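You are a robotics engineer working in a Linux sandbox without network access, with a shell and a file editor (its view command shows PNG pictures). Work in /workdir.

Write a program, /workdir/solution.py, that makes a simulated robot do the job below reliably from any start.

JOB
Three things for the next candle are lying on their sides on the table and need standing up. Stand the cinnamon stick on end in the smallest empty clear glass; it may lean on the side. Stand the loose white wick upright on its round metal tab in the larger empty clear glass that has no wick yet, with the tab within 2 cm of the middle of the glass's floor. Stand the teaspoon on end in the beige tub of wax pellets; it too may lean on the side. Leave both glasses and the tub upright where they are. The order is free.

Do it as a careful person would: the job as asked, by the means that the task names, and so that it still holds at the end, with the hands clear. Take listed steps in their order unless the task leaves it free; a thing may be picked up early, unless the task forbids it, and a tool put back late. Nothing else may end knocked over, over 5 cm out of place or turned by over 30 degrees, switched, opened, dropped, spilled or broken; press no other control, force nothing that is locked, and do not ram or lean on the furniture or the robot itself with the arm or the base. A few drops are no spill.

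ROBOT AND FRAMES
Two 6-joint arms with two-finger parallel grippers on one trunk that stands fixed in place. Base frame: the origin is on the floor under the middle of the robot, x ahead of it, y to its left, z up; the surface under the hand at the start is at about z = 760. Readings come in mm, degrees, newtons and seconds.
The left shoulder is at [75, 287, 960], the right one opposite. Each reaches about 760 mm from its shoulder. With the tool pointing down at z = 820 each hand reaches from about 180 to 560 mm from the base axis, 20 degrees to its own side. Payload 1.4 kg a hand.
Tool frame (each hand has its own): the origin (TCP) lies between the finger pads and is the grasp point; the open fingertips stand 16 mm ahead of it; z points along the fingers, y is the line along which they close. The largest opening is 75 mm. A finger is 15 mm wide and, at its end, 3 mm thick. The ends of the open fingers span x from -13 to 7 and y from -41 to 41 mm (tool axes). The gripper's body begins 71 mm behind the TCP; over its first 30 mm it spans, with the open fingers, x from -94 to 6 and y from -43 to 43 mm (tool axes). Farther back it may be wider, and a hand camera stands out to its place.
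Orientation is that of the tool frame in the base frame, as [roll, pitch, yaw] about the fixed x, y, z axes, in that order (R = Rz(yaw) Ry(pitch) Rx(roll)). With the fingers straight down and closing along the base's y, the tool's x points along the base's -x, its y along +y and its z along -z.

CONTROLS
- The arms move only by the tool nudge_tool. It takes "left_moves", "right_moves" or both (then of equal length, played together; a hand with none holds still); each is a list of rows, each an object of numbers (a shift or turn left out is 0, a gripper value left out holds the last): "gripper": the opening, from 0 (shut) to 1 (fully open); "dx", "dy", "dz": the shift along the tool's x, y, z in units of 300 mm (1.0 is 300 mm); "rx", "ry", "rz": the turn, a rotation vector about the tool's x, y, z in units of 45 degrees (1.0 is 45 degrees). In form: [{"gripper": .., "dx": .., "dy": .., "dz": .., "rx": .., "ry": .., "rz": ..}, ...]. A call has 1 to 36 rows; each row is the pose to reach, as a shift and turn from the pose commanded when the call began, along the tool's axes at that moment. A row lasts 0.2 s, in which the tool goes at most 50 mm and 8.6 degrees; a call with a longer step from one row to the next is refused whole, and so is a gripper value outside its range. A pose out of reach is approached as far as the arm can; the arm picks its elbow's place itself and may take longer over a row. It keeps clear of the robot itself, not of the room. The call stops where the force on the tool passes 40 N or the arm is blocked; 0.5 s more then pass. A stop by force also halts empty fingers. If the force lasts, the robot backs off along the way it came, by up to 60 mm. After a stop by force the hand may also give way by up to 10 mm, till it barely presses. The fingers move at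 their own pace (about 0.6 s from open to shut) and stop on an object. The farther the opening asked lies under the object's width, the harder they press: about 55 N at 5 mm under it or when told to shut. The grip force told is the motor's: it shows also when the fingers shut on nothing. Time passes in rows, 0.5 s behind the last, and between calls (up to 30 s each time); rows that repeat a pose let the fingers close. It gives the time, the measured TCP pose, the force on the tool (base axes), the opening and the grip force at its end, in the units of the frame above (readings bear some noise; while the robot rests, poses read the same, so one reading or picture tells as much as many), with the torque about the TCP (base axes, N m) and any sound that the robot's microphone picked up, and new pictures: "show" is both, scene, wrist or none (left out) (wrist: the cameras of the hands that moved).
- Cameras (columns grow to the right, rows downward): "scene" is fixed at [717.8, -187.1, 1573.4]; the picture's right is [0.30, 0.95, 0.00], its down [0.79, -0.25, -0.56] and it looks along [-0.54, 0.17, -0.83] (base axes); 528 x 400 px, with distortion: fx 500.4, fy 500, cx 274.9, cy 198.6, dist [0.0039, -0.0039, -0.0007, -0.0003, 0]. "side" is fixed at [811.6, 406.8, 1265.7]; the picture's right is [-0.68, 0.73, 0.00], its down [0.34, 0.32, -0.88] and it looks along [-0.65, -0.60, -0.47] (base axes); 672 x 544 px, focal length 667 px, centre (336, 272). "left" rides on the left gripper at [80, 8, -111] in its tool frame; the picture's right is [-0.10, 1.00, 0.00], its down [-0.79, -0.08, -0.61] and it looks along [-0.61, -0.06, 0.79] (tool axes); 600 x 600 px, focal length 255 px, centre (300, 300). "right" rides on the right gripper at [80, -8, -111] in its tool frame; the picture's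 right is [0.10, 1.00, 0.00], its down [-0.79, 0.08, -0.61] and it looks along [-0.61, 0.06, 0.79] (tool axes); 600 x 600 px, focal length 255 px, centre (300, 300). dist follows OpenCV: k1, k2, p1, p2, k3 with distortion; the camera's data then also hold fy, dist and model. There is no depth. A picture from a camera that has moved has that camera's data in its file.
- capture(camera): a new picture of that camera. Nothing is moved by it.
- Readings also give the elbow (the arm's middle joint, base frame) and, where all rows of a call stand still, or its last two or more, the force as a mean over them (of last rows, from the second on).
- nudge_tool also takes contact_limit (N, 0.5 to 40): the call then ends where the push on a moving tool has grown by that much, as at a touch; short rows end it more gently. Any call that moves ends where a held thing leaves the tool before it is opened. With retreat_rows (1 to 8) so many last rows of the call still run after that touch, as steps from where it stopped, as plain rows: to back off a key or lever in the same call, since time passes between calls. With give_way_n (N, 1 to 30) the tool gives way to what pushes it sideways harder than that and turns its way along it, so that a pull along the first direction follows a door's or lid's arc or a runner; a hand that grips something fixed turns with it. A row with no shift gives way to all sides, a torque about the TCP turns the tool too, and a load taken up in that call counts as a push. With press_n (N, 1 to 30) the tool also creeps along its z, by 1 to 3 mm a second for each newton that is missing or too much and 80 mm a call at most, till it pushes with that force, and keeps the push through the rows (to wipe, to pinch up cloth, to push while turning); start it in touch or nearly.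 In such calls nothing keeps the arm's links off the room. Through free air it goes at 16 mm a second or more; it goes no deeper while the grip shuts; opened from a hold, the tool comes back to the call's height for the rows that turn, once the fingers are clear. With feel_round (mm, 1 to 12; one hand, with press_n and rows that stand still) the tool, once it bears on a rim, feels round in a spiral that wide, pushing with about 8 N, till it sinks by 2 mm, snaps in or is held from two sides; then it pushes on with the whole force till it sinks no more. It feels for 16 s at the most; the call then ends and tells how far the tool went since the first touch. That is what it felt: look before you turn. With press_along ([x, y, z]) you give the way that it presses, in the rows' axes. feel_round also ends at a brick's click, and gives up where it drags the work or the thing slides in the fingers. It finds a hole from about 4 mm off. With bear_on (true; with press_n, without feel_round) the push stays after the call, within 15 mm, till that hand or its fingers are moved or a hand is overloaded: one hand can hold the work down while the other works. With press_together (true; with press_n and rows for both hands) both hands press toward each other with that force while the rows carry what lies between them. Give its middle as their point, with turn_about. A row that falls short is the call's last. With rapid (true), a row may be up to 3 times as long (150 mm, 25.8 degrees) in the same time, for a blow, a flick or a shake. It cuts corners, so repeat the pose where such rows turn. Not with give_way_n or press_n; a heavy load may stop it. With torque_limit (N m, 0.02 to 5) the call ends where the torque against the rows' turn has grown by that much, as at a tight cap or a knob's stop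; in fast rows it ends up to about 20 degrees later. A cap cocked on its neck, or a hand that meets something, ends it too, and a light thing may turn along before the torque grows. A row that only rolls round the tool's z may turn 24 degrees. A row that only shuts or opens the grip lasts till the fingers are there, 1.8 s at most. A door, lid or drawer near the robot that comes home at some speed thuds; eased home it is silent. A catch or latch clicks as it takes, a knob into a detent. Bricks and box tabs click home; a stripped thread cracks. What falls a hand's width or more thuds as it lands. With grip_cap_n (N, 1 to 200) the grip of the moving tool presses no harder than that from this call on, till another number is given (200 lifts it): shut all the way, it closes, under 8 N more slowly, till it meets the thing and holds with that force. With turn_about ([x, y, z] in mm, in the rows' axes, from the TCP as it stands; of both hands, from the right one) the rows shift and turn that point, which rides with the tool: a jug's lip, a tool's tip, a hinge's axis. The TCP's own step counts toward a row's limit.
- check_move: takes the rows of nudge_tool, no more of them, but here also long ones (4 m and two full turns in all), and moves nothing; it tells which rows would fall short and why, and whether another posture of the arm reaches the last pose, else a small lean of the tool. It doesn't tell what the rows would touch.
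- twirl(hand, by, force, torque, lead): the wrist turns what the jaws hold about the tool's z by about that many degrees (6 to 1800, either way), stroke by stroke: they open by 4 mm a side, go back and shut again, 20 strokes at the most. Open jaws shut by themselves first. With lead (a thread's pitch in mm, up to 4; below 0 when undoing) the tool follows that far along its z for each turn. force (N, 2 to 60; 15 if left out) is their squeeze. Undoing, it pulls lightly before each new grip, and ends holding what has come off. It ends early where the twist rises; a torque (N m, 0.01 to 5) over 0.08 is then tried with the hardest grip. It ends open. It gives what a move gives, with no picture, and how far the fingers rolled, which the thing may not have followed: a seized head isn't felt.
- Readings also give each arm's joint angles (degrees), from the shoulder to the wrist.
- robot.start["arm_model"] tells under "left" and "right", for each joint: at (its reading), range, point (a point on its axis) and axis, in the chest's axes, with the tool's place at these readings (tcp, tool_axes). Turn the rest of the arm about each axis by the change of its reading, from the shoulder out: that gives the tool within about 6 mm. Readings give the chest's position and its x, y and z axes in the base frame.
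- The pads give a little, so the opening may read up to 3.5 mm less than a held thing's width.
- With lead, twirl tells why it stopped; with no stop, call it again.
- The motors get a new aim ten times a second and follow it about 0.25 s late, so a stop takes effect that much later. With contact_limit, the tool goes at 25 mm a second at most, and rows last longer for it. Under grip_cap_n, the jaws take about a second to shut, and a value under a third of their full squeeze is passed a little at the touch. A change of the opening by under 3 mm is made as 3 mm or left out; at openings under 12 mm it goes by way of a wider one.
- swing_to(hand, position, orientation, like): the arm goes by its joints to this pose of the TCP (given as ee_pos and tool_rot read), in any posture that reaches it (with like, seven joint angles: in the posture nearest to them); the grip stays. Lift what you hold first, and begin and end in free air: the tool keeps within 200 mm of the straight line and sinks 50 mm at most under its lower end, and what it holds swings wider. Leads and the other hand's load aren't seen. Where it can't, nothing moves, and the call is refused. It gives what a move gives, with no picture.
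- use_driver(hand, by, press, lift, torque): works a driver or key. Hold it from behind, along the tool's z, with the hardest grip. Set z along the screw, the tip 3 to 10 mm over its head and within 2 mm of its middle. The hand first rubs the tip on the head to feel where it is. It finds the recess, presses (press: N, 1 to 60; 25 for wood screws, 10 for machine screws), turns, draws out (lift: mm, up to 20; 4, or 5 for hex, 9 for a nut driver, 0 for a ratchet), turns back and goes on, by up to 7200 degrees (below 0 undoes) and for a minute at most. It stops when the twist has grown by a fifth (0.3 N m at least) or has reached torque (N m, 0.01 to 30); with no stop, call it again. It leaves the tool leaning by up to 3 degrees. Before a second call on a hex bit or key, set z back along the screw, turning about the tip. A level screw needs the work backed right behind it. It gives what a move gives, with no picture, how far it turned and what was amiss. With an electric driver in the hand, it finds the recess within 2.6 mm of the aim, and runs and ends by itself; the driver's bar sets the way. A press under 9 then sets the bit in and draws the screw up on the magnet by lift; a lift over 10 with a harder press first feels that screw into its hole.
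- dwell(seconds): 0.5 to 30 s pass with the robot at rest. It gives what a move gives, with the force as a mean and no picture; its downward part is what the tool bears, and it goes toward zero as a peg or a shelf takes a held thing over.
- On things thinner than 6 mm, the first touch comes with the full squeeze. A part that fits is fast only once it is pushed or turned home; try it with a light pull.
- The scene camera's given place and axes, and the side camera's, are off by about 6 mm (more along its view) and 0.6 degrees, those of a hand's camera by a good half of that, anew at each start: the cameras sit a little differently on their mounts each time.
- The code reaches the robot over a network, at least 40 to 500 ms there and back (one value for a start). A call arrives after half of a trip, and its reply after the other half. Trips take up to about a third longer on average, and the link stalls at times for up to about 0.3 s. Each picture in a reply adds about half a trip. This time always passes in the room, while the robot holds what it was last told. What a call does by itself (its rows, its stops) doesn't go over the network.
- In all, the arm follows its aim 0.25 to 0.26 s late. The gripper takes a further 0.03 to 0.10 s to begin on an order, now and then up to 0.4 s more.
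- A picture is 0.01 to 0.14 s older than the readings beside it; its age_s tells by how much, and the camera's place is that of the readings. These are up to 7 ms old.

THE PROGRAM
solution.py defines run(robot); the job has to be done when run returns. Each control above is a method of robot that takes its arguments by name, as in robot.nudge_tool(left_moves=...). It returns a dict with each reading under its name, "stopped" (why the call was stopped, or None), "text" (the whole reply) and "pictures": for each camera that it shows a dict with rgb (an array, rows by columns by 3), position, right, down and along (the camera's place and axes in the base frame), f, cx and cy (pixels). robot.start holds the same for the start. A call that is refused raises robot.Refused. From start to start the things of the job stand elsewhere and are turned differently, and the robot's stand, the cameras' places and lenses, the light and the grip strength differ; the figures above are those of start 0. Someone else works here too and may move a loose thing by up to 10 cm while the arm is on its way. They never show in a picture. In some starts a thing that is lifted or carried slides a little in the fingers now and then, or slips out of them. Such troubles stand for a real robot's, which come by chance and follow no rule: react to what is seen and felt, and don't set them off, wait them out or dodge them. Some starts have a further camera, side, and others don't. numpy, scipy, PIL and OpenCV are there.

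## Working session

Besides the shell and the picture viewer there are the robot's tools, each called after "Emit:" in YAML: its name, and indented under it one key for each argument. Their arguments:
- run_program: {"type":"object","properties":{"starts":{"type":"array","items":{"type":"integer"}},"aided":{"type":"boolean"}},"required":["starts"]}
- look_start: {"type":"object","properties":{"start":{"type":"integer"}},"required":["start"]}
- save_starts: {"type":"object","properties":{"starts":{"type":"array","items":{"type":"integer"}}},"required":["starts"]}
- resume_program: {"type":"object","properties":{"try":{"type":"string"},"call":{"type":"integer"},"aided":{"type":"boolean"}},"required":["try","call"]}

Start 0 reads:
clock: 0.0
left_ee_pos: [256.3, 90.6, 998.7]
left_tool_rot: [-179.6, -0.2, 179.7]
left_wrist_force: [-0.7, -0.6, 0.1]
left_moment: [-0.01, 0.04, 0.0]
left_width: 74.9
left_grasp_force: 0.0
left_joint angles: [40.9, 10.2, 0.0, 89.2, 80.5, 89.6, 40.6]
left_elbow: [111.0, 255.9, 1220.0]
right_ee_pos: [292.1, -159.9, 997.9]
right_tool_rot: [179.8, -0.2, -179.9]
right_wrist_force: [-0.7, -1.0, -0.4]
right_moment: [0.02, 0.04, 0.04]
right_width: 74.9
right_grasp_force: 0.0
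right_joint angles: [26.8, 8.3, 0.0, 91.6, 80.1, 89.7, 26.7]
right_elbow: [111.9, -274.1, 1221.0]
chest position: [0.1, 0.1, 960.1]
chest axes: [[1.0, -0.0002, 0.0], [0.0002, 1.0, 0.0], [0.0, 0.0, 1.0]]
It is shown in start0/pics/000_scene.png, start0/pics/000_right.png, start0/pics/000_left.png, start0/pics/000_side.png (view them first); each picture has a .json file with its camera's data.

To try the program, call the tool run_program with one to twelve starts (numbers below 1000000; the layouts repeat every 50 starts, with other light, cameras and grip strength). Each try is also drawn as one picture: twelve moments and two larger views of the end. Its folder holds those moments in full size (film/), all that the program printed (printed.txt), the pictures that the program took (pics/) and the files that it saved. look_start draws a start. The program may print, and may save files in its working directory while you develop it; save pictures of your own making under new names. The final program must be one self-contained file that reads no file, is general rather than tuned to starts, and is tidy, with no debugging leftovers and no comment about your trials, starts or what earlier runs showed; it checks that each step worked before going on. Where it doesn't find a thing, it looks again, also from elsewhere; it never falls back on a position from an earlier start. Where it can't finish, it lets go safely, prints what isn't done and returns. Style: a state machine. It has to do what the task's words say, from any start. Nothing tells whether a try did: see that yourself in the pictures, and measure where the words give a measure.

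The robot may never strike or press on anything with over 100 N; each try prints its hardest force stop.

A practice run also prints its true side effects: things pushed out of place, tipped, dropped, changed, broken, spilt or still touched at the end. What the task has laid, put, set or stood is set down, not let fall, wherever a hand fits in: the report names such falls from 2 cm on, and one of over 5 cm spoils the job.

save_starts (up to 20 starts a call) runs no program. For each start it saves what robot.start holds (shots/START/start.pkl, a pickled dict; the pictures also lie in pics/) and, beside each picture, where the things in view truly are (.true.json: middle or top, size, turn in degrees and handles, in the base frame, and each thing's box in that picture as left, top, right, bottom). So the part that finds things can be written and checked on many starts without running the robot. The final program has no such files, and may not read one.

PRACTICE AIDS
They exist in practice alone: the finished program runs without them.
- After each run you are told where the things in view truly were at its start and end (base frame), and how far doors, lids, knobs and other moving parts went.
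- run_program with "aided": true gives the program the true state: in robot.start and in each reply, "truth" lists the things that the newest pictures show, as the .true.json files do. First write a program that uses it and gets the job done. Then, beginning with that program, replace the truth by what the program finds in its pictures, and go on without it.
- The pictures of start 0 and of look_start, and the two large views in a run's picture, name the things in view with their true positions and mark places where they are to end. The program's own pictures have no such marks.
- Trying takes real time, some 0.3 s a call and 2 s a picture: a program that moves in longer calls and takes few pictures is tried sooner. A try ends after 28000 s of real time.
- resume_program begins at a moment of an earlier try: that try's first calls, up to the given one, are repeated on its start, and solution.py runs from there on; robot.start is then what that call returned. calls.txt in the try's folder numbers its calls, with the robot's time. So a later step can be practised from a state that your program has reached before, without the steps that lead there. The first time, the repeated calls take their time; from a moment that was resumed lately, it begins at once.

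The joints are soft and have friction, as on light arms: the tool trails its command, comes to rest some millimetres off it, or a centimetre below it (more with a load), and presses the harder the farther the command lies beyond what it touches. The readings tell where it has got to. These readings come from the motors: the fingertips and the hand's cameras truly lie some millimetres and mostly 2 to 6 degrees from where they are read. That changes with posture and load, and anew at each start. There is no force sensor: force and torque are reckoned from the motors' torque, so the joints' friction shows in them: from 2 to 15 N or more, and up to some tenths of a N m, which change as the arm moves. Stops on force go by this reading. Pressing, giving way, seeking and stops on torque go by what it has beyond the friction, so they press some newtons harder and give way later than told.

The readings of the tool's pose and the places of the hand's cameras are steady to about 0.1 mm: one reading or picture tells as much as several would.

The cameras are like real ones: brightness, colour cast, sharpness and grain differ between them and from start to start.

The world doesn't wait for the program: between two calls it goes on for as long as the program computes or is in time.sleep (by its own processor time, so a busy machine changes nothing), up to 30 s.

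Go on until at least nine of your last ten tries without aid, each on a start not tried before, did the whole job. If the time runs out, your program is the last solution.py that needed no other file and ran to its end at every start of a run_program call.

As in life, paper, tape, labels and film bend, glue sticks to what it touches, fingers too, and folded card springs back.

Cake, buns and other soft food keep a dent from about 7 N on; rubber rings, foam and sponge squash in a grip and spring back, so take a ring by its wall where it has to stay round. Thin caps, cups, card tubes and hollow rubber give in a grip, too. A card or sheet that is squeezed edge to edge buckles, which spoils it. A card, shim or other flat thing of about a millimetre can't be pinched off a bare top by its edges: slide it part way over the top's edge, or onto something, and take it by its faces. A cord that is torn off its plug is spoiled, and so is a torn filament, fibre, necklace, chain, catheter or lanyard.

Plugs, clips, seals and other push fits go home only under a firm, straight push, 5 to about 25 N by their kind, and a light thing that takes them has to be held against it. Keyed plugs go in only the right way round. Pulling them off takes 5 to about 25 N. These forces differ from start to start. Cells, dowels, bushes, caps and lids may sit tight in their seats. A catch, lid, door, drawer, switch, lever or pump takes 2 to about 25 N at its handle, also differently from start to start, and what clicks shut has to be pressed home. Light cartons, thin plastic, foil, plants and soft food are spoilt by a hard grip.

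```bash
cd /workdir; ls -laR . | head -60; cat start0/pics/*.json; nproc; free -g; python3 -c "import cv2, scipy, numpy; print(cv2.__version__, scipy.__version__, numpy.__version__)"; python3 --version
```

```text
.:
total 16
drwxr-xr-x  4 agent agent 4096 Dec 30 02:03 .
drwxr-xr-x 22 root  root  4096 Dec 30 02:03 ..
drwxr-xr-x  2 agent agent 4096 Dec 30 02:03 pics
drwxr-xr-x  3 agent agent 4096 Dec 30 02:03 start0

./pics:
total 8
drwxr-xr-x 2 agent agent 4096 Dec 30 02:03 .
drwxr-xr-x 4 agent agent 4096 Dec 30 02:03 ..

./start0:
total 12
drwxr-xr-x 3 agent agent 4096 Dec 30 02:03 .
drwxr-xr-x 4 agent agent 4096 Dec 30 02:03 ..
drwxr-xr-x 2 agent agent 4096 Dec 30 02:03 pics

./start0/pics:
total 1900
drwxr-xr-x 2 agent agent   4096 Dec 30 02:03 .
drwxr-xr-x 3 agent agent   4096 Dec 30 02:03 ..
-rw-r--r-- 1 agent agent    197 Jan  1  1970 000_left.json
-rw-r--r-- 1 agent agent 463301 Jan  1  1970 000_left.png
-rw-r--r-- 1 agent agent    196 Jan  1  1970 000_right.json
-rw-r--r-- 1 agent agent 442928 Jan  1  1970 000_right.png
-rw-r--r-- 1 agent agent    273 Jan  1  1970 000_scene.json
-rw-r--r-- 1 agent agent 382109 Jan  1  1970 000_scene.png
-rw-r--r-- 1 agent agent    196 Jan  1  1970 000_side.json
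-rw-r--r-- 1 agent agent 618814 Jan  1  1970 000_side.png
{"position": [176.2, 99.4, 1110.4], "right": [0.1026, 0.9947, -0.0078], "down": [0.7891, -0.0766, 0.6095], "along": [0.6056, -0.0687, -0.7928], "f": 254.6, "cx": 300.0, "cy": 300.0, "age_s": 0.023}{"position": [211.4, -168.1, 1109.1], "right": [-0.0983, 0.9952, 0.0028], "down": [0.789, 0.0762, 0.6097], "along": [0.6064, 0.0622, -0.7927], "f": 254.6, "cx": 300.0, "cy": 300.0, "age_s": 0.032}{"position": [717.8, -187.1, 1573.4], "right": [0.303, 0.953, 0.0], "down": [0.7883, -0.2506, -0.562], "along": [-0.5356, 0.1703, -0.8272], "f": 500.4, "cx": 274.9, "cy": 198.6, "fy": 500.0, "dist": [0.0039, -0.0039, -0.0007, -0.0003, 0], "model": "radial", "age_s": 0.093}{"position": [811.6, 406.8, 1265.7], "right": [-0.6804, 0.7328, 0.0], "down": [0.3449, 0.3202, -0.8823], "along": [-0.6466, -0.6004, -0.4706], "f": 666.7, "cx": 336.0, "cy": 272.0, "age_s": 0.069}2
               total        used        free      shared  buff/cache   available
Mem:               3           0           3           0           0           3
Swap:              0           0           0
4.12.0 1.16.1 2.3.5
Python 3.13.15
```

View /workdir/start0/pics/000_scene.png

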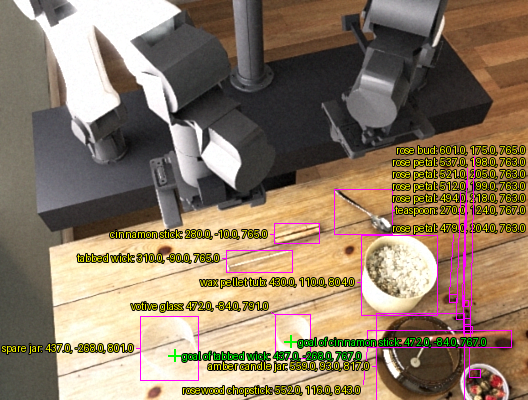

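View /workdir/start0/pics/000_right.png

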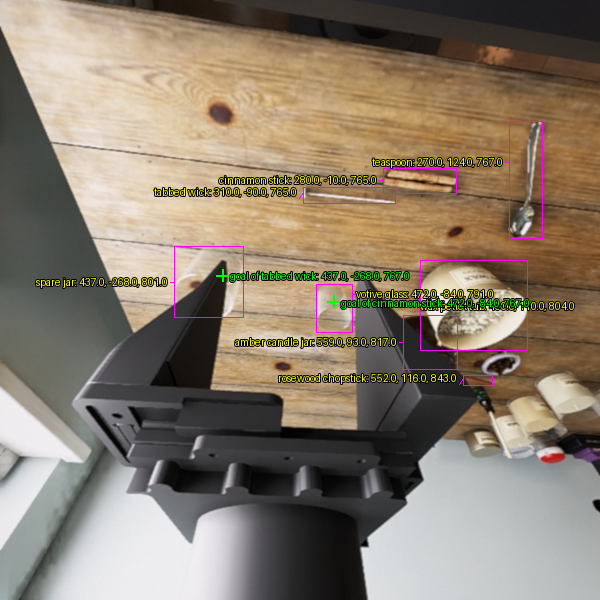

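View /workdir/start0/pics/000_left.png

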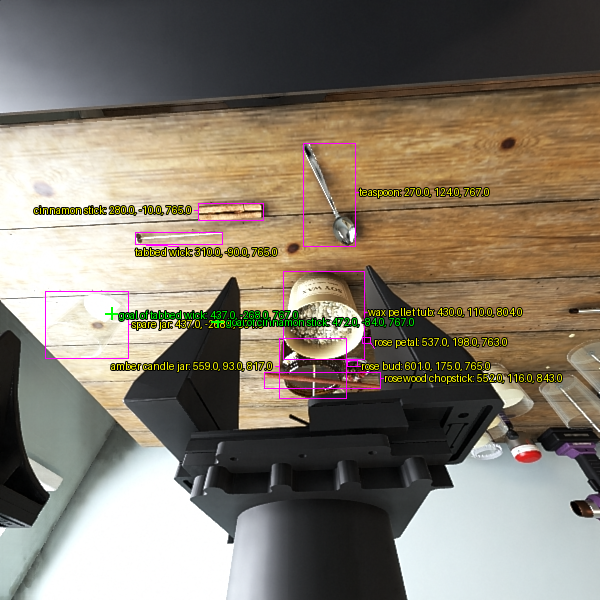

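View /workdir/start0/pics/000_side.png

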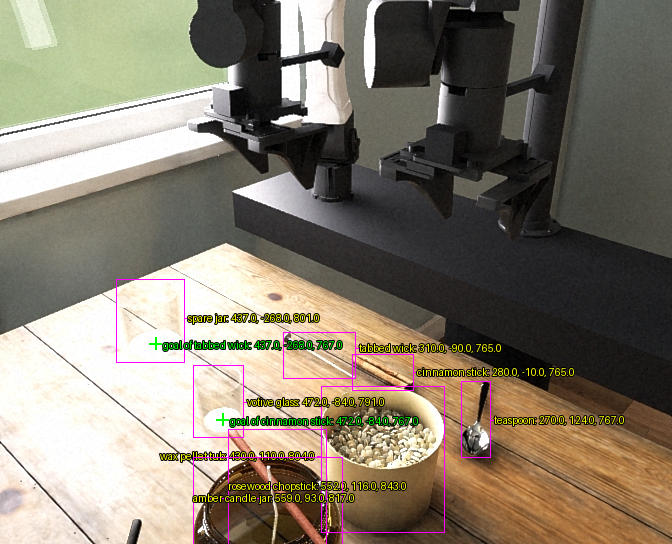

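Emit:
save_starts:
  starts: [0,1,2,3,4,5,6,7,8,9,10,11,12,13,14,15,16,17,18,19]

```text
shots/0: start.pkl, pics/000_scene.true.json, pics/000_right.true.json, pics/000_left.true.json, pics/000_side.true.json
shots/1: start.pkl, pics/000_scene.true.json, pics/000_right.true.json, pics/000_left.true.json, pics/000_side.true.json
shots/2: start.pkl, pics/000_scene.true.json, pics/000_right.true.json, pics/000_left.true.json, pics/000_side.true.json
shots/3: start.pkl, pics/000_scene.true.json, pics/000_right.true.json, pics/000_left.true.json, pics/000_side.true.json
shots/4: start.pkl, pics/000_scene.true.json, pics/000_right.true.json, pics/000_left.true.json, pics/000_side.true.json
shots/5: start.pkl, pics/000_scene.true.json, pics/000_right.true.json, pics/000_left.true.json, pics/000_side.true.json
shots/6: start.pkl, pics/000_scene.true.json, pics/000_right.true.json, pics/000_left.true.json, pics/000_side.true.json
shots/7: start.pkl, pics/000_scene.true.json, pics/000_right.true.json, pics/000_left.true.json, pics/000_side.true.json
shots/8: start.pkl, pics/000_scene.true.json, pics/000_right.true.json, pics/000_left.true.json, pics/000_side.true.json
shots/9: start.pkl, pics/000_scene.true.json, pics/000_right.true.json, pics/000_left.true.json, pics/000_side.true.json
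shots/10: start.pkl, pics/000_scene.true.json, pics/000_right.true.json, pics/000_left.true.json, pics/000_side.true.json
shots/11: start.pkl, pics/000_scene.true.json, pics/000_right.true.json, pics/000_left.true.json, pics/000_side.true.json
shots/12: start.pkl, pics/000_scene.true.json, pics/000_right.true.json, pics/000_left.true.json, pics/000_side.true.json
shots/13: start.pkl, pics/000_scene.true.json, pics/000_right.true.json, pics/000_left.true.json, pics/000_side.true.json
shots/14: start.pkl, pics/000_scene.true.json, pics/000_right.true.json, pics/000_left.true.json, pics/000_side.true.json
shots/15: start.pkl, pics/000_scene.true.json, pics/000_right.true.json, pics/000_left.true.json, pics/000_side.true.json
shots/16: start.pkl, pics/000_scene.true.json, pics/000_right.true.json, pics/000_left.true.json, pics/000_side.true.json
shots/17: start.pkl, pics/000_scene.true.json, pics/000_right.true.json, pics/000_left.true.json, pics/000_side.true.json
shots/18: start.pkl, pics/000_scene.true.json, pics/000_right.true.json, pics/000_left.true.json, pics/000_side.true.json
shots/19: start.pkl, pics/000_scene.true.json, pics/000_right.true.json, pics/000_left.true.json, pics/000_side.true.json
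```

```bash
cd /workdir; ls -R shots/0; cat shots/0/pics/000_scene.true.json; echo; cat shots/0/pics/000_left.true.json; python3 -c "
import pickle
d=pickle.load(open('shots/0/start.pkl','rb'))
for k,v in d.items():
    if k=='pictures':
        for c,p in v.items(): print(c,{kk:(vv if kk!='rgb' else vv.shape) for kk,vv in p.items()})
    else: print(k,':',v)
"
```

```text
shots/0:
pics
start.pkl

shots/0/pics:
000_left.json
000_left.png
000_left.true.json
000_right.json
000_right.png
000_right.true.json
000_scene.json
000_scene.png
000_scene.true.json
000_side.json
000_side.png
000_side.true.json
{"time_s": 0.0, "things": [{"name": "cinnamon stick", "centre": [280.0, -10.0, 765.0], "size": [84.0, 19.0, 9.0], "yaw": -90.0, "tilt": 0, "foot_top_z": [760.0, 769.0], "box": [274, 223, 319, 243]}, {"name": "votive glass", "top": [472.0, -84.0, 767.0], "size": [31.0, 31.0], "yaw": -112.0}, {"name": "tabbed wick", "centre": [310.0, -90.0, 765.0], "size": [14.0, 14.0, 120.0], "yaw": -90.0, "tilt": 93, "foot_top_z": [755.0, 774.0], "box": [226, 250, 292, 272]}, {"name": "middle of the spare jar's floor", "top": [437.0, -268.0, 767.0], "size": [10.0, 10.0], "yaw": 5.0}, {"name": "teaspoon", "centre": [270.0, 124.0, 767.0], "size": [140.0, 29.0, 14.0], "yaw": 25.0, "tilt": 0, "foot_top_z": [760.0, 774.0], "handles": [[252.0, 116.0, 767.0]], "box": [334, 189, 392, 234]}, {"name": "wax pellet tub", "centre": [430.0, 110.0, 804.0], "size": [114.0, 114.0, 88.0], "yaw": -90.0, "tilt": 0, "foot_top_z": [760.0, 848.0], "box": [361, 235, 437, 315]}, {"name": "spare jar", "centre": [437.0, -268.0, 801.0], "size": [78.0, 78.0, 82.0], "yaw": 5.0, "tilt": 0, "foot_top_z": [760.0, 842.0], "box": [140, 316, 198, 380]}, {"name": "votive glass", "centre": [472.0, -84.0, 791.0], "size": [54.0, 54.0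, 62.0], "yaw": -112.0, "tilt": 0, "foot_top_z": [760.0, 822.0], "box": [275, 314, 310, 358]}, {"name": "rosewood chopstick", "centre": [552.0, 116.0, 843.0], "size": [215.0, 8.0, 8.0], "yaw": 77.0, "tilt": 0, "foot_top_z": [838.0, 848.0], "box": [367, 330, 511, 347]}, {"name": "rose petal", "centre": [479.0, 204.0, 763.0], "size": [17.0, 10.0, 5.0], "yaw": 8.0, "tilt": 0, "foot_top_z": [760.0, 765.0], "box": [449, 294, 457, 302]}, {"name": "rose petal", "centre": [494.0, 218.0, 763.0], "size": [11.0, 10.0, 6.0], "yaw": 6.0, "tilt": 0, "foot_top_z": [760.0, 766.0], "box": [462, 300, 468, 306]}, {"name": "rose petal", "centre": [512.0, 199.0, 763.0], "size": [14.0, 10.0, 6.0], "yaw": 11.0, "tilt": 0, "foot_top_z": [760.0, 766.0], "box": [456, 313, 464, 319]}, {"name": "amber candle jar", "centre": [559.0, 93.0, 817.0], "size": [124.0, 123.0, 113.0], "yaw": -90.0, "tilt": 0, "foot_top_z": [760.0, 873.0], "box": [376, 313, 464, 404]}, {"name": "rose petal", "centre": [521.0, 205.0, 763.0], "size": [15.0, 11.0, 6.0], "yaw": -80.0, "tilt": 0, "foot_top_z": [760.0, 766.0], "box": [463, 318, 470, 324]}, {"name": "rose petal", "centre": [537.0, 198.0, 763.0], "size": [16.0, 16.0, 6.0], "yaw": -57.0, "tilt": 0, "foot_top_z": [760.0, 766.0], "box": [463, 326, 472, 333]}, {"name": "rose bud", "centre": [601.0, 175.0, 765.0], "size": [22.0, 12.0, 10.0], "yaw": -79.0, "tilt": 28, "foot_top_z": [757.0, 774.0], "box": [469, 369, 480, 377]}]}
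{"time_s": 0.0, "things": [{"name": "cinnamon stick", "centre": [280.0, -10.0, 765.0], "size": [84.0, 19.0, 9.0], "yaw": -90.0, "tilt": 0, "foot_top_z": [760.0, 769.0], "box": [198, 203, 263, 220]}, {"name": "votive glass", "top": [472.0, -84.0, 767.0], "size": [31.0, 31.0], "yaw": -112.0}, {"name": "tabbed wick", "centre": [310.0, -90.0, 765.0], "size": [14.0, 14.0, 120.0], "yaw": -90.0, "tilt": 93, "foot_top_z": [755.0, 774.0], "box": [135, 232, 222, 244]}, {"name": "middle of the spare jar's floor", "top": [437.0, -268.0, 767.0], "size": [10.0, 10.0], "yaw": 5.0}, {"name": "teaspoon", "centre": [270.0, 124.0, 767.0], "size": [140.0, 29.0, 14.0], "yaw": 25.0, "tilt": 0, "foot_top_z": [760.0, 774.0], "handles": [[252.0, 116.0, 767.0]], "box": [303, 143, 355, 246]}, {"name": "wax pellet tub", "centre": [430.0, 110.0, 804.0], "size": [114.0, 114.0, 88.0], "yaw": -90.0, "tilt": 0, "foot_top_z": [760.0, 848.0], "box": [283, 271, 364, 359]}, {"name": "spare jar", "centre": [437.0, -268.0, 801.0], "size": [78.0, 78.0, 82.0], "yaw": 5.0, "tilt": 0, "foot_top_z": [760.0, 842.0], "box": [45, 291, 128, 358]}, {"name": "votive glass", "centre": [472.0, -84.0, 791.0], "size": [54.0, 54.0, 62.0], "yaw": -112.0, "tilt": 0, "foot_top_z": [760.0, 822.0]}, {"name": "rosewood chopstick", "centre": [552.0, 116.0, 843.0], "size": [215.0, 8.0, 8.0], "yaw": 77.0, "tilt": 0, "foot_top_z": [838.0, 848.0], "box": [264, 372, 380, 388]}, {"name": "rose petal", "centre": [479.0, 204.0, 763.0], "size": [17.0, 10.0, 5.0], "yaw": 8.0, "tilt": 0, "foot_top_z": [760.0, 765.0]}, {"name": "rose petal", "centre": [494.0, 218.0, 763.0], "size": [11.0, 10.0, 6.0], "yaw": 6.0, "tilt": 0, "foot_top_z": [760.0, 766.0]}, {"name": "rose petal", "centre": [512.0, 199.0, 763.0], "size": [14.0, 10.0, 6.0], "yaw": 11.0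, "tilt": 0, "foot_top_z": [760.0, 766.0]}, {"name": "amber candle jar", "centre": [559.0, 93.0, 817.0], "size": [124.0, 123.0, 113.0], "yaw": -90.0, "tilt": 0, "foot_top_z": [760.0, 873.0], "box": [279, 338, 346, 398]}, {"name": "rose petal", "centre": [521.0, 205.0, 763.0], "size": [15.0, 11.0, 6.0], "yaw": -80.0, "tilt": 0, "foot_top_z": [760.0, 766.0]}, {"name": "rose petal", "centre": [537.0, 198.0, 763.0], "size": [16.0, 16.0, 6.0], "yaw": -57.0, "tilt": 0, "foot_top_z": [760.0, 766.0], "box": [362, 337, 370, 343]}, {"name": "rose bud", "centre": [601.0, 175.0, 765.0], "size": [22.0, 12.0, 10.0], "yaw": -79.0, "tilt": 28, "foot_top_z": [757.0, 774.0], "box": [347, 360, 357, 366]}]}stopped : None
text : clock: 0.0
left_ee_pos: [256.3, 90.6, 998.7]
left_tool_rot: [-179.6, -0.2, 179.7]
left_wrist_force: [-0.7, -0.6, 0.1]
left_moment: [-0.01, 0.04, 0.0]
left_width: 74.9
left_grasp_force: 0.0
left_joint angles: [40.9, 10.2, 0.0, 89.2, 80.5, 89.6, 40.6]
left_elbow: [111.0, 255.9, 1220.0]
right_ee_pos: [292.1, -159.9, 997.9]
right_tool_rot: [179.8, -0.2, -179.9]
right_wrist_force: [-0.7, -1.0, -0.4]
right_moment: [0.02, 0.04, 0.04]
right_width: 74.9
right_grasp_force: 0.0
right_joint angles: [26.8, 8.3, 0.0, 91.6, 80.1, 89.7, 26.7]
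right_elbow: [111.9, -274.1, 1221.0]
chest position: [0.1, 0.1, 960.1]
chest axes: [[1.0, -0.0002, 0.0], [0.0002, 1.0, 0.0], [0.0, 0.0, 1.0]]
clock : 0.0
left_ee_pos : [256.3, 90.6, 998.7]
left_tool_rot : [-179.6, -0.2, 179.7]
left_wrist_force : [-0.7, -0.6, 0.1]
left_moment : [-0.01, 0.04, 0.0]
left_width : 74.9
left_grasp_force : 0.0
left_joint angles : [40.9, 10.2, 0.0, 89.2, 80.5, 89.6, 40.6]
left_elbow : [111.0, 255.9, 1220.0]
right_ee_pos : [292.1, -159.9, 997.9]
right_tool_rot : [179.8, -0.2, -179.9]
right_wrist_force : [-0.7, -1.0, -0.4]
right_moment : [0.02, 0.04, 0.04]
right_width : 74.9
right_grasp_force : 0.0
right_joint angles : [26.8, 8.3, 0.0, 91.6, 80.1, 89.7, 26.7]
right_elbow : [111.9, -274.1, 1221.0]
chest position : [0.1, 0.1, 960.1]
chest axes : [[1.0, -0.0002, 0.0], [0.0002, 1.0, 0.0], [0.0, 0.0, 1.0]]
scene {'position': array([ 717.8, -187.1, 1573.4]), 'right': array([0.303, 0.953, 0.   ]), 'down': array([ 0.7883, -0.2506, -0.562 ]), 'along': array([-0.5356,  0.1703, -0.8272]), 'f': 500.4, 'cx': 274.9, 'cy': 198.6, 'fy': 500.0, 'dist': array([ 0.0039, -0.0039, -0.0007, -0.0003,  0.    ]), 'model': 'radial', 'age_s': 0.093, 'rgb': (400, 528, 3)}
right {'position': array([ 211.4, -168.1, 1109.1]), 'right': array([-0.0983,  0.9952,  0.0028]), 'down': array([0.789 , 0.0762, 0.6097]), 'along': array([ 0.6064,  0.0622, -0.7927]), 'f': 254.6, 'cx': 300.0, 'cy': 300.0, 'age_s': 0.032, 'rgb': (600, 600, 3)}
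left {'position': array([ 176.2,   99.4, 1110.4]), 'right': array([ 0.1026,  0.9947, -0.0078]), 'down': array([ 0.7891, -0.0766,  0.6095]), 'along': array([ 0.6056, -0.0687, -0.7928]), 'f': 254.6, 'cx': 300.0, 'cy': 300.0, 'age_s': 0.023, 'rgb': (600, 600, 3)}
side {'position': array([ 811.6,  406.8, 1265.7]), 'right': array([-0.6804,  0.7328,  0.    ]), 'down': array([ 0.3449,  0.3202, -0.8823]), 'along': array([-0.6466, -0.6004, -0.4706]), 'f': 666.7, 'cx': 336.0, 'cy': 272.0, 'age_s': 0.069, 'rgb': (544, 672, 3)}
arm_model : {'left': {'at': [40.86, 10.24, 0.0, 89.17, 80.51, 89.57, 40.62], 'range': [[-148.0, 173.0], [-88.0, 118.0], [0.0, 0.0], [2.0, 175.0], [-88.0, 88.0], [2.0, 178.0], [-118.0, 118.0]], 'point': [[60.0, 300.0, -40.9], [75.1, 286.9, 0.0], [75.1, 286.9, 0.0], [110.6, 256.2, 259.8], [300.8, 91.6, 278.9], [330.8, 65.8, 205.0], [300.8, 91.4, 169.6]], 'axis': [[0.0, 0.0, -1.0], [0.6542, 0.7563, 0.0], [0.0, 0.0, 0.0], [0.6542, 0.7563, 0.0], [0.6542, 0.7563, 0.0], [0.7563, -0.6542, 0.0013], [0.004, 0.0066, 1.0]], 'slides': [False, False, False, False, False, False, False], 'tcp': [256.3, 90.7, 38.8], 'tool_axes': [[-1.0, 0.0043, 0.0039], [0.0043, 1.0, -0.0066], [-0.004, -0.0066, -1.0]]}, 'right': {'at': [26.77, 8.34, 0.0, 91.6, 80.13, 89.72, 26.66], 'range': [[-148.0, 173.0], [-88.0, 118.0], [0.0, 0.0], [2.0, 175.0], [-88.0, 88.0], [2.0, 178.0], [-118.0, 118.0]], 'point': [[60.0, -300.0, -40.9], [77.8, -291.0, 0.0], [77.8, -291.0, 0.0], [112.0, -273.7, 261.2], [336.7, -160.3, 278.0], [371.9, -142.6, 204.0], [336.5, -160.3, 168.7]], 'axis': [[0.0, 0.0, 1.0], [-0.4505, 0.8928, 0.0], [0.0, 0.0, 0.0], [-0.4505, 0.8928, 0.0], [-0.4505, 0.8928, 0.0], [-0.8928, -0.4505, 0.0011], [-0.0032, 0.0039, -1.0]], 'slides': [False, False, False, False, False, False, False], 'tcp':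 [292.1, -159.8, 37.9], 'tool_axes': [[-1.0, -0.002, 0.0032], [-0.0019, 1.0, 0.0039], [-0.0032, 0.0039, -1.0]]}}
```

Emit:
save_starts:
  starts: [20,21,22,23,24,25,26,27,28,29,30,31,32,33,34,35,36,37,38,39]

```text
shots/20: start.pkl, pics/000_scene.true.json, pics/000_right.true.json, pics/000_left.true.json, pics/000_side.true.json
shots/21: start.pkl, pics/000_scene.true.json, pics/000_right.true.json, pics/000_left.true.json, pics/000_side.true.json
shots/22: start.pkl, pics/000_scene.true.json, pics/000_right.true.json, pics/000_left.true.json, pics/000_side.true.json
shots/23: start.pkl, pics/000_scene.true.json, pics/000_right.true.json, pics/000_left.true.json, pics/000_side.true.json
shots/24: start.pkl, pics/000_scene.true.json, pics/000_right.true.json, pics/000_left.true.json, pics/000_side.true.json
shots/25: start.pkl, pics/000_scene.true.json, pics/000_right.true.json, pics/000_left.true.json, pics/000_side.true.json
shots/26: start.pkl, pics/000_scene.true.json, pics/000_right.true.json, pics/000_left.true.json, pics/000_side.true.json
shots/27: start.pkl, pics/000_scene.true.json, pics/000_right.true.json, pics/000_left.true.json, pics/000_side.true.json
shots/28: start.pkl, pics/000_scene.true.json, pics/000_right.true.json, pics/000_left.true.json, pics/000_side.true.json
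shots/29: start.pkl, pics/000_scene.true.json, pics/000_right.true.json, pics/000_left.true.json, pics/000_side.true.json
shots/30: start.pkl, pics/000_scene.true.json, pics/000_right.true.json, pics/000_left.true.json, pics/000_side.true.json
shots/31: start.pkl, pics/000_scene.true.json, pics/000_right.true.json, pics/000_left.true.json, pics/000_side.true.json
shots/32: start.pkl, pics/000_scene.true.json, pics/000_right.true.json, pics/000_left.true.json, pics/000_side.true.json
shots/33: start.pkl, pics/000_scene.true.json, pics/000_right.true.json, pics/000_left.true.json, pics/000_side.true.json
shots/34: start.pkl, pics/000_scene.true.json, pics/000_right.true.json, pics/000_left.true.json, pics/000_side.true.json
shots/35: start.pkl, pics/000_scene.true.json, pics/000_right.true.json, pics/000_left.true.json, pics/000_side.true.json
shots/36: start.pkl, pics/000_scene.true.json, pics/000_right.true.json, pics/000_left.true.json, pics/000_side.true.json
shots/37: start.pkl, pics/000_scene.true.json, pics/000_right.true.json, pics/000_left.true.json, pics/000_side.true.json
shots/38: start.pkl, pics/000_scene.true.json, pics/000_right.true.json, pics/000_left.true.json, pics/000_side.true.json
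shots/39: start.pkl, pics/000_scene.true.json, pics/000_right.true.json, pics/000_left.true.json, pics/000_side.true.json
```

```bash
cd /workdir; cat > summ.py <<'E'
import json,glob,pickle,sys,os
for s in sorted(int(x) for x in os.listdir('shots')):
    th={}
    for f in glob.glob(f'shots/{s}/pics/*.true.json'):
        for t in json.load(open(f))['things']:
            if 'centre' in t: th.setdefault(t['name'],t)
    d=pickle.load(open(f'shots/{s}/start.pkl','rb'))
    out=f'{s:2d} '+('S' if 'side' in d['pictures'] else ' ')
    for n in ['cinnamon stick','tabbed wick','teaspoon','votive glass','spare jar','wax pellet tub','amber candle jar']:
        t=th.get(n)
        out+=f" | {n[:4]} "+(f"{t['centre'][0]:.0f},{t['centre'][1]:.0f},{t['centre'][2]:.0f} y{t['yaw']:.0f}" if t else '-')
    print(out)
    if len(sys.argv)>1:
        print('    ',{n:t['size'] for n,t in th.items() if 'rose' not in n}, d['left_ee_pos'],d['right_ee_pos'])
E
python3 summ.py
```

```text
 0 S | cinn 280,-10,765 y-90 | tabb 310,-90,765 y-90 | teas 270,124,767 y25 | voti 472,-84,791 y-112 | spar 437,-268,801 y5 | wax  430,110,804 y-90 | ambe 559,93,817 y-90
 1 S | cinn 380,40,765 y-90 | tabb 410,-40,765 y-90 | teas 421,286,767 y108 | voti 566,0,791 y90 | spar - | wax  530,160,804 y-90 | ambe 659,143,817 y-90
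 2 S | cinn 318,56,765 y91 | tabb 360,10,765 y-90 | teas 307,312,767 y-34 | voti 541,28,791 y-158 | spar 528,-77,801 y-95 | wax  480,210,804 y-90 | ambe 609,193,817 y-90
 3 S | cinn 411,-69,765 y-97 | tabb 460,-140,765 y-90 | teas 378,121,767 y133 | voti 590,-97,791 y-74 | spar 559,-222,801 y-168 | wax  580,60,804 y-90 | ambe -
 4 S | cinn 280,40,765 y-90 | tabb 310,-40,765 y-90 | teas 322,257,767 y95 | voti 522,-33,791 y-19 | spar - | wax  430,160,804 y-90 | ambe 559,143,817 y-90
 5 S | cinn 330,90,765 y-90 | tabb 360,10,765 y-90 | teas 333,267,767 y92 | voti 490,30,791 y117 | spar 552,-125,801 y30 | wax  480,210,804 y-90 | ambe 609,193,817 y-90
 6 S | cinn 287,113,765 y-175 | tabb 310,10,765 y-90 | teas 248,217,767 y168 | voti 447,72,791 y7 | spar 539,-82,801 y107 | wax  430,210,804 y-90 | ambe 559,193,817 y-90
 7 S | cinn 241,-100,765 y-139 | tabb 310,-90,765 y-90 | teas 289,157,767 y-109 | voti 438,-84,791 y-149 | spar 353,-233,801 y154 | wax  430,110,804 y-90 | ambe 559,93,817 y-90
 8 S | cinn 289,31,765 y34 | tabb 310,-90,765 y-90 | teas 265,171,767 y-44 | voti 423,-19,791 y-57 | spar 402,-185,801 y130 | wax  430,110,804 y-90 | ambe -
 9 S | cinn 314,9,765 y93 | tabb 360,-40,765 y-90 | teas 280,150,767 y17 | voti 477,5,791 y-125 | spar 638,-176,801 y-108 | wax  480,160,804 y-90 | ambe 609,143,817 y-90
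10 S | cinn 318,38,765 y-104 | tabb 360,-40,765 y-90 | teas 312,255,767 y103 | voti 484,-7,791 y-138 | spar 565,-164,801 y-149 | wax  471,142,804 y86 | ambe 609,143,817 y-90
11 S | cinn 280,90,765 y-90 | tabb 310,10,765 y-90 | teas 265,244,767 y117 | voti 474,1,791 y-77 | spar 553,-94,801 y76 | wax  430,210,804 y-90 | ambe 559,193,817 y-90
12 S | cinn 280,-10,765 y-90 | tabb 310,-90,765 y-90 | teas 280,210,767 y-68 | voti 463,-40,791 y-121 | spar 373,-132,801 y-4 | wax  430,110,804 y-90 | ambe 559,93,817 y-90
13 S | cinn 330,40,765 y-90 | tabb 360,-40,765 y-90 | teas 362,216,767 y-89 | voti 480,-48,791 y-86 | spar 556,-188,801 y-116 | wax  480,160,804 y-90 | ambe 609,143,817 y-90
14 S | cinn 330,40,765 y-90 | tabb 360,-40,765 y-90 | teas 353,255,767 y-108 | voti 536,-45,791 y-146 | spar 485,-181,801 y-6 | wax  480,160,804 y-90 | ambe 609,143,817 y-90
15 S | cinn 380,90,765 y-90 | tabb 410,10,765 y-90 | teas 316,314,767 y70 | voti 521,32,791 y141 | spar 511,-183,801 y-131 | wax  530,210,804 y-90 | ambe 659,193,817 y-90
16 S | cinn 330,40,765 y-90 | tabb 360,-40,765 y-90 | teas 330,179,767 y83 | voti 475,35,791 y137 | spar 618,-81,801 y-90 | wax  478,168,804 y-90 | ambe 609,143,817 y-90
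17 S | cinn 380,40,765 y-90 | tabb 410,-40,765 y-90 | teas 376,170,767 y169 | voti 578,-10,791 y40 | spar - | wax  530,160,804 y-90 | ambe 659,143,817 y-90
18 S | cinn 311,-18,765 y-68 | tabb 360,-40,765 y-90 | teas 326,173,767 y-51 | voti 474,-12,791 y50 | spar 610,-111,801 y-98 | wax  480,160,804 y-90 | ambe 609,143,817 y-90
19 S | cinn 330,90,765 y-90 | tabb 360,10,765 y-90 | teas 281,289,767 y-170 | voti 480,70,791 y-90 | spar 552,-36,801 y152 | wax  480,210,804 y-90 | ambe 609,193,817 y-90
20 S | cinn 380,90,765 y-90 | tabb 410,10,765 y-90 | teas 395,294,767 y86 | voti 543,10,791 y-53 | spar 578,-182,801 y-115 | wax  530,210,804 y-90 | ambe -
21 S | cinn 376,51,765 y63 | tabb 410,-90,765 y-90 | teas 301,193,767 y-102 | voti 529,-75,791 y175 | spar 579,-174,801 y28 | wax  522,104,804 y-87 | ambe -
22 S | cinn 326,54,765 y-175 | tabb 360,-40,765 y-90 | teas 319,174,767 y-24 | voti 552,-38,791 y-64 | spar 444,-119,801 y52 | wax  480,160,804 y-90 | ambe 609,143,817 y-90
23 S | cinn 312,4,765 y-70 | tabb 360,-40,765 y-90 | teas 288,287,767 y50 | voti 572,-47,791 y79 | spar 464,-259,801 y-65 | wax  480,160,804 y-90 | ambe 609,143,817 y-90
24 S | cinn 390,124,765 y-50 | tabb 410,10,765 y-90 | teas 370,250,767 y96 | voti 587,20,791 y129 | spar 562,-207,801 y-22 | wax  530,210,804 y-90 | ambe 659,193,817 y-90
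25 S | cinn 347,73,765 y-62 | tabb 410,10,765 y-90 | teas 341,286,767 y-81 | voti 539,45,791 y70 | spar 555,-89,801 y42 | wax  530,210,804 y-90 | ambe 659,193,817 y-90
26 S | cinn 364,20,765 y-94 | tabb 410,-40,765 y-90 | teas 329,168,767 y-71 | voti 548,6,791 y103 | spar - | wax  520,171,804 y176 | ambe 659,143,817 y-90
27 S | cinn 380,90,765 y-90 | tabb 410,10,765 y-90 | teas 357,260,767 y-91 | voti 557,61,791 y143 | spar 586,-56,801 y68 | wax  530,210,804 y-90 | ambe 659,193,817 y-90
28 S | cinn 280,-10,765 y-90 | tabb 310,-90,765 y-90 | teas 251,90,767 y176 | voti 434,-99,791 y-110 | spar 517,-196,801 y-74 | wax  423,97,804 y1 | ambe 559,93,817 y-90
29 S | cinn 314,5,765 y85 | tabb 360,-40,765 y-90 | teas 304,123,767 y133 | voti 476,-11,791 y-176 | spar 612,-96,801 y163 | wax  480,160,804 y-90 | ambe 609,143,817 y-90
30 S | cinn 277,91,765 y60 | tabb 310,-40,765 y-90 | teas 313,294,767 y61 | voti 439,-1,791 y-21 | spar 411,-121,801 y-180 | wax  430,160,804 y-90 | ambe 559,143,817 y-90
31 S | cinn 384,128,765 y-51 | tabb 410,10,765 y-90 | teas 386,296,767 y155 | voti 522,32,791 y-54 | spar 498,-145,801 y-64 | wax  530,210,804 y-90 | ambe 659,193,817 y-90
32 S | cinn 448,-128,765 y-33 | tabb 510,-90,765 y-90 | teas 502,208,767 y91 | voti 639,-72,791 y-132 | spar 524,-243,801 y-54 | wax  630,110,804 y-90 | ambe -
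33 S | cinn 295,22,765 y-89 | tabb 360,10,765 y-90 | teas 309,267,767 y140 | voti 516,25,791 y-4 | spar 550,-74,801 y58 | wax  478,233,804 y1 | ambe 609,193,817 y-90
34 S | cinn 323,-13,765 y-93 | tabb 360,-40,765 y-90 | teas 302,162,767 y-42 | voti 570,-38,791 y-93 | spar 507,-221,801 y-162 | wax  480,160,804 y-90 | ambe 609,143,817 y-90
35 S | cinn 379,76,765 y35 | tabb 410,-40,765 y-90 | teas 389,272,767 y29 | voti 521,39,791 y63 | spar 493,-216,801 y-66 | wax  530,160,804 y-90 | ambe 659,143,817 y-90
36 S | cinn 283,56,765 y171 | tabb 310,-40,765 y-90 | teas 272,234,767 y158 | voti 454,13,791 y-158 | spar 422,-200,801 y28 | wax  430,160,804 y-90 | ambe 559,143,817 y-90
37 S | cinn 338,124,765 y29 | tabb 360,10,765 y-90 | teas 257,247,767 y-91 | voti 477,83,791 y-156 | spar 496,-136,801 y179 | wax  480,210,804 y-90 | ambe 609,193,817 y-90
38 S | cinn 310,48,765 y-62 | tabb 360,-40,765 y-90 | teas 263,244,767 y85 | voti 528,-35,791 y-103 | spar 601,-153,801 y55 | wax  475,182,804 y90 | ambe 609,143,817 y-90
39 S | cinn 294,0,765 y83 | tabb 360,10,765 y-90 | teas 322,243,767 y-73 | voti 505,28,791 y118 | spar 518,-136,801 y146 | wax  480,210,804 y-90 | ambe 609,193,817 y-90
```

Emit:
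save_starts:
  starts: [40,41,42,43,44,45,46,47,48,49,50,51,52,53,54,55,56,57,58,59]

```text
shots/40: start.pkl, pics/000_scene.true.json, pics/000_right.true.json, pics/000_left.true.json, pics/000_side.true.json
shots/41: start.pkl, pics/000_scene.true.json, pics/000_right.true.json, pics/000_left.true.json, pics/000_side.true.json
shots/42: start.pkl, pics/000_scene.true.json, pics/000_right.true.json, pics/000_left.true.json, pics/000_side.true.json
shots/43: start.pkl, pics/000_scene.true.json, pics/000_right.true.json, pics/000_left.true.json, pics/000_side.true.json
shots/44: start.pkl, pics/000_scene.true.json, pics/000_right.true.json, pics/000_left.true.json, pics/000_side.true.json
shots/45: start.pkl, pics/000_scene.true.json, pics/000_right.true.json, pics/000_left.true.json, pics/000_side.true.json
shots/46: start.pkl, pics/000_scene.true.json, pics/000_right.true.json, pics/000_left.true.json, pics/000_side.true.json
shots/47: start.pkl, pics/000_scene.true.json, pics/000_right.true.json, pics/000_left.true.json, pics/000_side.true.json
shots/48: start.pkl, pics/000_scene.true.json, pics/000_right.true.json, pics/000_left.true.json, pics/000_side.true.json
shots/49: start.pkl, pics/000_scene.true.json, pics/000_right.true.json, pics/000_left.true.json, pics/000_side.true.json
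shots/50: start.pkl, pics/000_scene.true.json, pics/000_right.true.json, pics/000_left.true.json, pics/000_side.true.json
shots/51: start.pkl, pics/000_scene.true.json, pics/000_right.true.json, pics/000_left.true.json, pics/000_side.true.json
shots/52: start.pkl, pics/000_scene.true.json, pics/000_right.true.json, pics/000_left.true.json, pics/000_side.true.json
shots/53: start.pkl, pics/000_scene.true.json, pics/000_right.true.json, pics/000_left.true.json, pics/000_side.true.json
shots/54: start.pkl, pics/000_scene.true.json, pics/000_right.true.json, pics/000_left.true.json, pics/000_side.true.json
shots/55: start.pkl, pics/000_scene.true.json, pics/000_right.true.json, pics/000_left.true.json, pics/000_side.true.json
shots/56: start.pkl, pics/000_scene.true.json, pics/000_right.true.json, pics/000_left.true.json, pics/000_side.true.json
shots/57: start.pkl, pics/000_scene.true.json, pics/000_right.true.json, pics/000_left.true.json, pics/000_side.true.json
shots/58: start.pkl, pics/000_scene.true.json, pics/000_right.true.json, pics/000_left.true.json, pics/000_side.true.json
shots/59: start.pkl, pics/000_scene.true.json, pics/000_right.true.json, pics/000_left.true.json, pics/000_side.true.json
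```

```bash
cd /workdir; python3 summ.py | tail -20; python3 summ.py v | grep -v '|' | head -12; cat > mont.py <<'E'
import sys,pickle,numpy as np,cv2
cam=sys.argv[1]; ss=[int(x) for x in sys.argv[2].split(',')]; cols=int(sys.argv[3])
ims=[]
for s in ss:
    d=pickle.load(open(f'shots/{s}/start.pkl','rb'))
    im=d['pictures'][cam]['rgb'][:,:,::-1].copy()
    cv2.putText(im,str(s),(5,20),0,0.7,(0,0,255),2)
    ims.append(im)
h=max(i.shape[0] for i in ims); w=max(i.shape[1] for i in ims)
ims=[cv2.copyMakeBorder(i,0,h-i.shape[0],0,w-i.shape[1],0) for i in ims]
while len(ims)%cols: ims.append(ims[0]*0)
cv2.imwrite('/tmp/m.png',np.vstack([np.hstack(ims[i:i+cols]) for i in range(0,len(ims),cols)]))
E
python3 mont.py scene 0,1,2,3,4,5,6,7,8 3
```

```text
40 S | cinn 295,-61,765 y75 | tabb 360,-40,765 y-90 | teas 315,279,767 y-58 | voti 487,-25,791 y12 | spar 528,-181,801 y95 | wax  480,160,804 y-90 | ambe 609,143,817 y-90
41 S | cinn 380,90,765 y-90 | tabb 410,10,765 y-90 | teas 420,278,767 y-67 | voti 587,43,791 y20 | spar - | wax  530,210,804 y-90 | ambe 659,193,817 y-90
42 S | cinn 330,-10,765 y-90 | tabb 360,-90,765 y-90 | teas 301,143,767 y-72 | voti 512,-45,791 y81 | spar 459,-151,801 y121 | wax  480,110,804 y-90 | ambe 609,93,817 y-90
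43 S | cinn 332,93,765 y7 | tabb 360,-40,765 y-90 | teas 397,279,767 y160 | voti 498,-43,791 y22 | spar 540,-179,801 y-71 | wax  480,160,804 y-90 | ambe 609,143,817 y-90
44 S | cinn 380,40,765 y-90 | tabb 410,-40,765 y-90 | teas 308,36,767 y122 | voti 535,-27,791 y120 | spar 467,-228,801 y-138 | wax  530,160,804 y-90 | ambe -
45 S | cinn 286,-28,765 y-68 | tabb 360,-40,765 y-90 | teas 354,271,767 y-16 | voti 470,-17,791 y-76 | spar 477,-239,801 y-123 | wax  480,160,804 y-90 | ambe 609,143,817 y-90
46 S | cinn 270,50,765 y7 | tabb 310,-40,765 y-90 | teas 324,279,767 y96 | voti 449,-50,791 y-121 | spar 491,-235,801 y-147 | wax  430,160,804 y-90 | ambe 559,143,817 y-90
47 S | cinn 330,90,765 y-90 | tabb 360,10,765 y-90 | teas 297,286,767 y-46 | voti 520,30,791 y-75 | spar 508,-179,801 y-168 | wax  472,181,804 y-7 | ambe 609,193,817 y-90
48 S | cinn 323,-66,765 y-82 | tabb 360,-90,765 y-90 | teas 293,203,767 y105 | voti 497,-95,791 y13 | spar 614,-86,801 y65 | wax  473,90,804 y-93 | ambe 609,93,817 y-90
49 S | cinn 314,80,765 y75 | tabb 360,10,765 y-90 | teas 321,222,767 y-60 | voti 476,48,791 y34 | spar 613,-77,801 y20 | wax  480,210,804 y-90 | ambe 609,193,817 y-90
50 S | cinn 280,-10,765 y-90 | tabb 310,-90,765 y-90 | teas 270,124,767 y25 | voti 472,-84,791 y-112 | spar 437,-268,801 y5 | wax  430,110,804 y-90 | ambe 559,93,817 y-90
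51 S | cinn 380,40,765 y-90 | tabb 410,-40,765 y-90 | teas 421,286,767 y108 | voti 566,0,791 y90 | spar 673,-164,801 y94 | wax  530,160,804 y-90 | ambe 659,143,817 y-90
52 S | cinn 318,56,765 y91 | tabb 360,10,765 y-90 | teas 307,312,767 y-34 | voti 541,28,791 y-158 | spar 528,-77,801 y-95 | wax  480,210,804 y-90 | ambe 609,193,817 y-90
53 S | cinn 411,-69,765 y-97 | tabb 460,-140,765 y-90 | teas 378,121,767 y133 | voti 590,-97,791 y-74 | spar 559,-222,801 y-168 | wax  580,60,804 y-90 | ambe -
54 S | cinn 280,40,765 y-90 | tabb 310,-40,765 y-90 | teas 322,257,767 y95 | voti 522,-33,791 y-19 | spar 586,-135,801 y21 | wax  430,160,804 y-90 | ambe 559,143,817 y-90
55 S | cinn 330,90,765 y-90 | tabb 360,10,765 y-90 | teas 333,267,767 y92 | voti 490,30,791 y117 | spar 552,-125,801 y30 | wax  480,210,804 y-90 | ambe 609,193,817 y-90
56 S | cinn 287,113,765 y-175 | tabb 310,10,765 y-90 | teas 248,217,767 y168 | voti 447,72,791 y7 | spar 539,-82,801 y107 | wax  430,210,804 y-90 | ambe 559,193,817 y-90
57 S | cinn 241,-100,765 y-139 | tabb 310,-90,765 y-90 | teas 289,157,767 y-109 | voti 438,-84,791 y-149 | spar 353,-233,801 y154 | wax  430,110,804 y-90 | ambe 559,93,817 y-90
58 S | cinn 289,31,765 y34 | tabb 310,-90,765 y-90 | teas 265,171,767 y-44 | voti 423,-19,791 y-57 | spar 402,-185,801 y130 | wax  430,110,804 y-90 | ambe -
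59 S | cinn 314,9,765 y93 | tabb 360,-40,765 y-90 | teas 280,150,767 y17 | voti 477,5,791 y-125 | spar 638,-176,801 y-108 | wax  480,160,804 y-90 | ambe 609,143,817 y-90
     {'cinnamon stick': [84.0, 19.0, 9.0], 'tabbed wick': [14.0, 14.0, 120.0], 'teaspoon': [140.0, 29.0, 14.0], 'wax pellet tub': [114.0, 114.0, 88.0], 'spare jar': [78.0, 78.0, 82.0], 'votive glass': [54.0, 54.0, 62.0], 'amber candle jar': [124.0, 123.0, 113.0]} [256.3, 90.6, 998.7] [292.1, -159.9, 997.9]Traceback (most recent call last):
  File "/workdir/summ.py", line 14, in <module>
    print('    ',{n:t['size'] for n,t in th.items() if 'rose' not in n}, d['left_ee_pos'],d['right_ee_pos'])
                    ~^^^^^^^^
KeyError: 'size'
```

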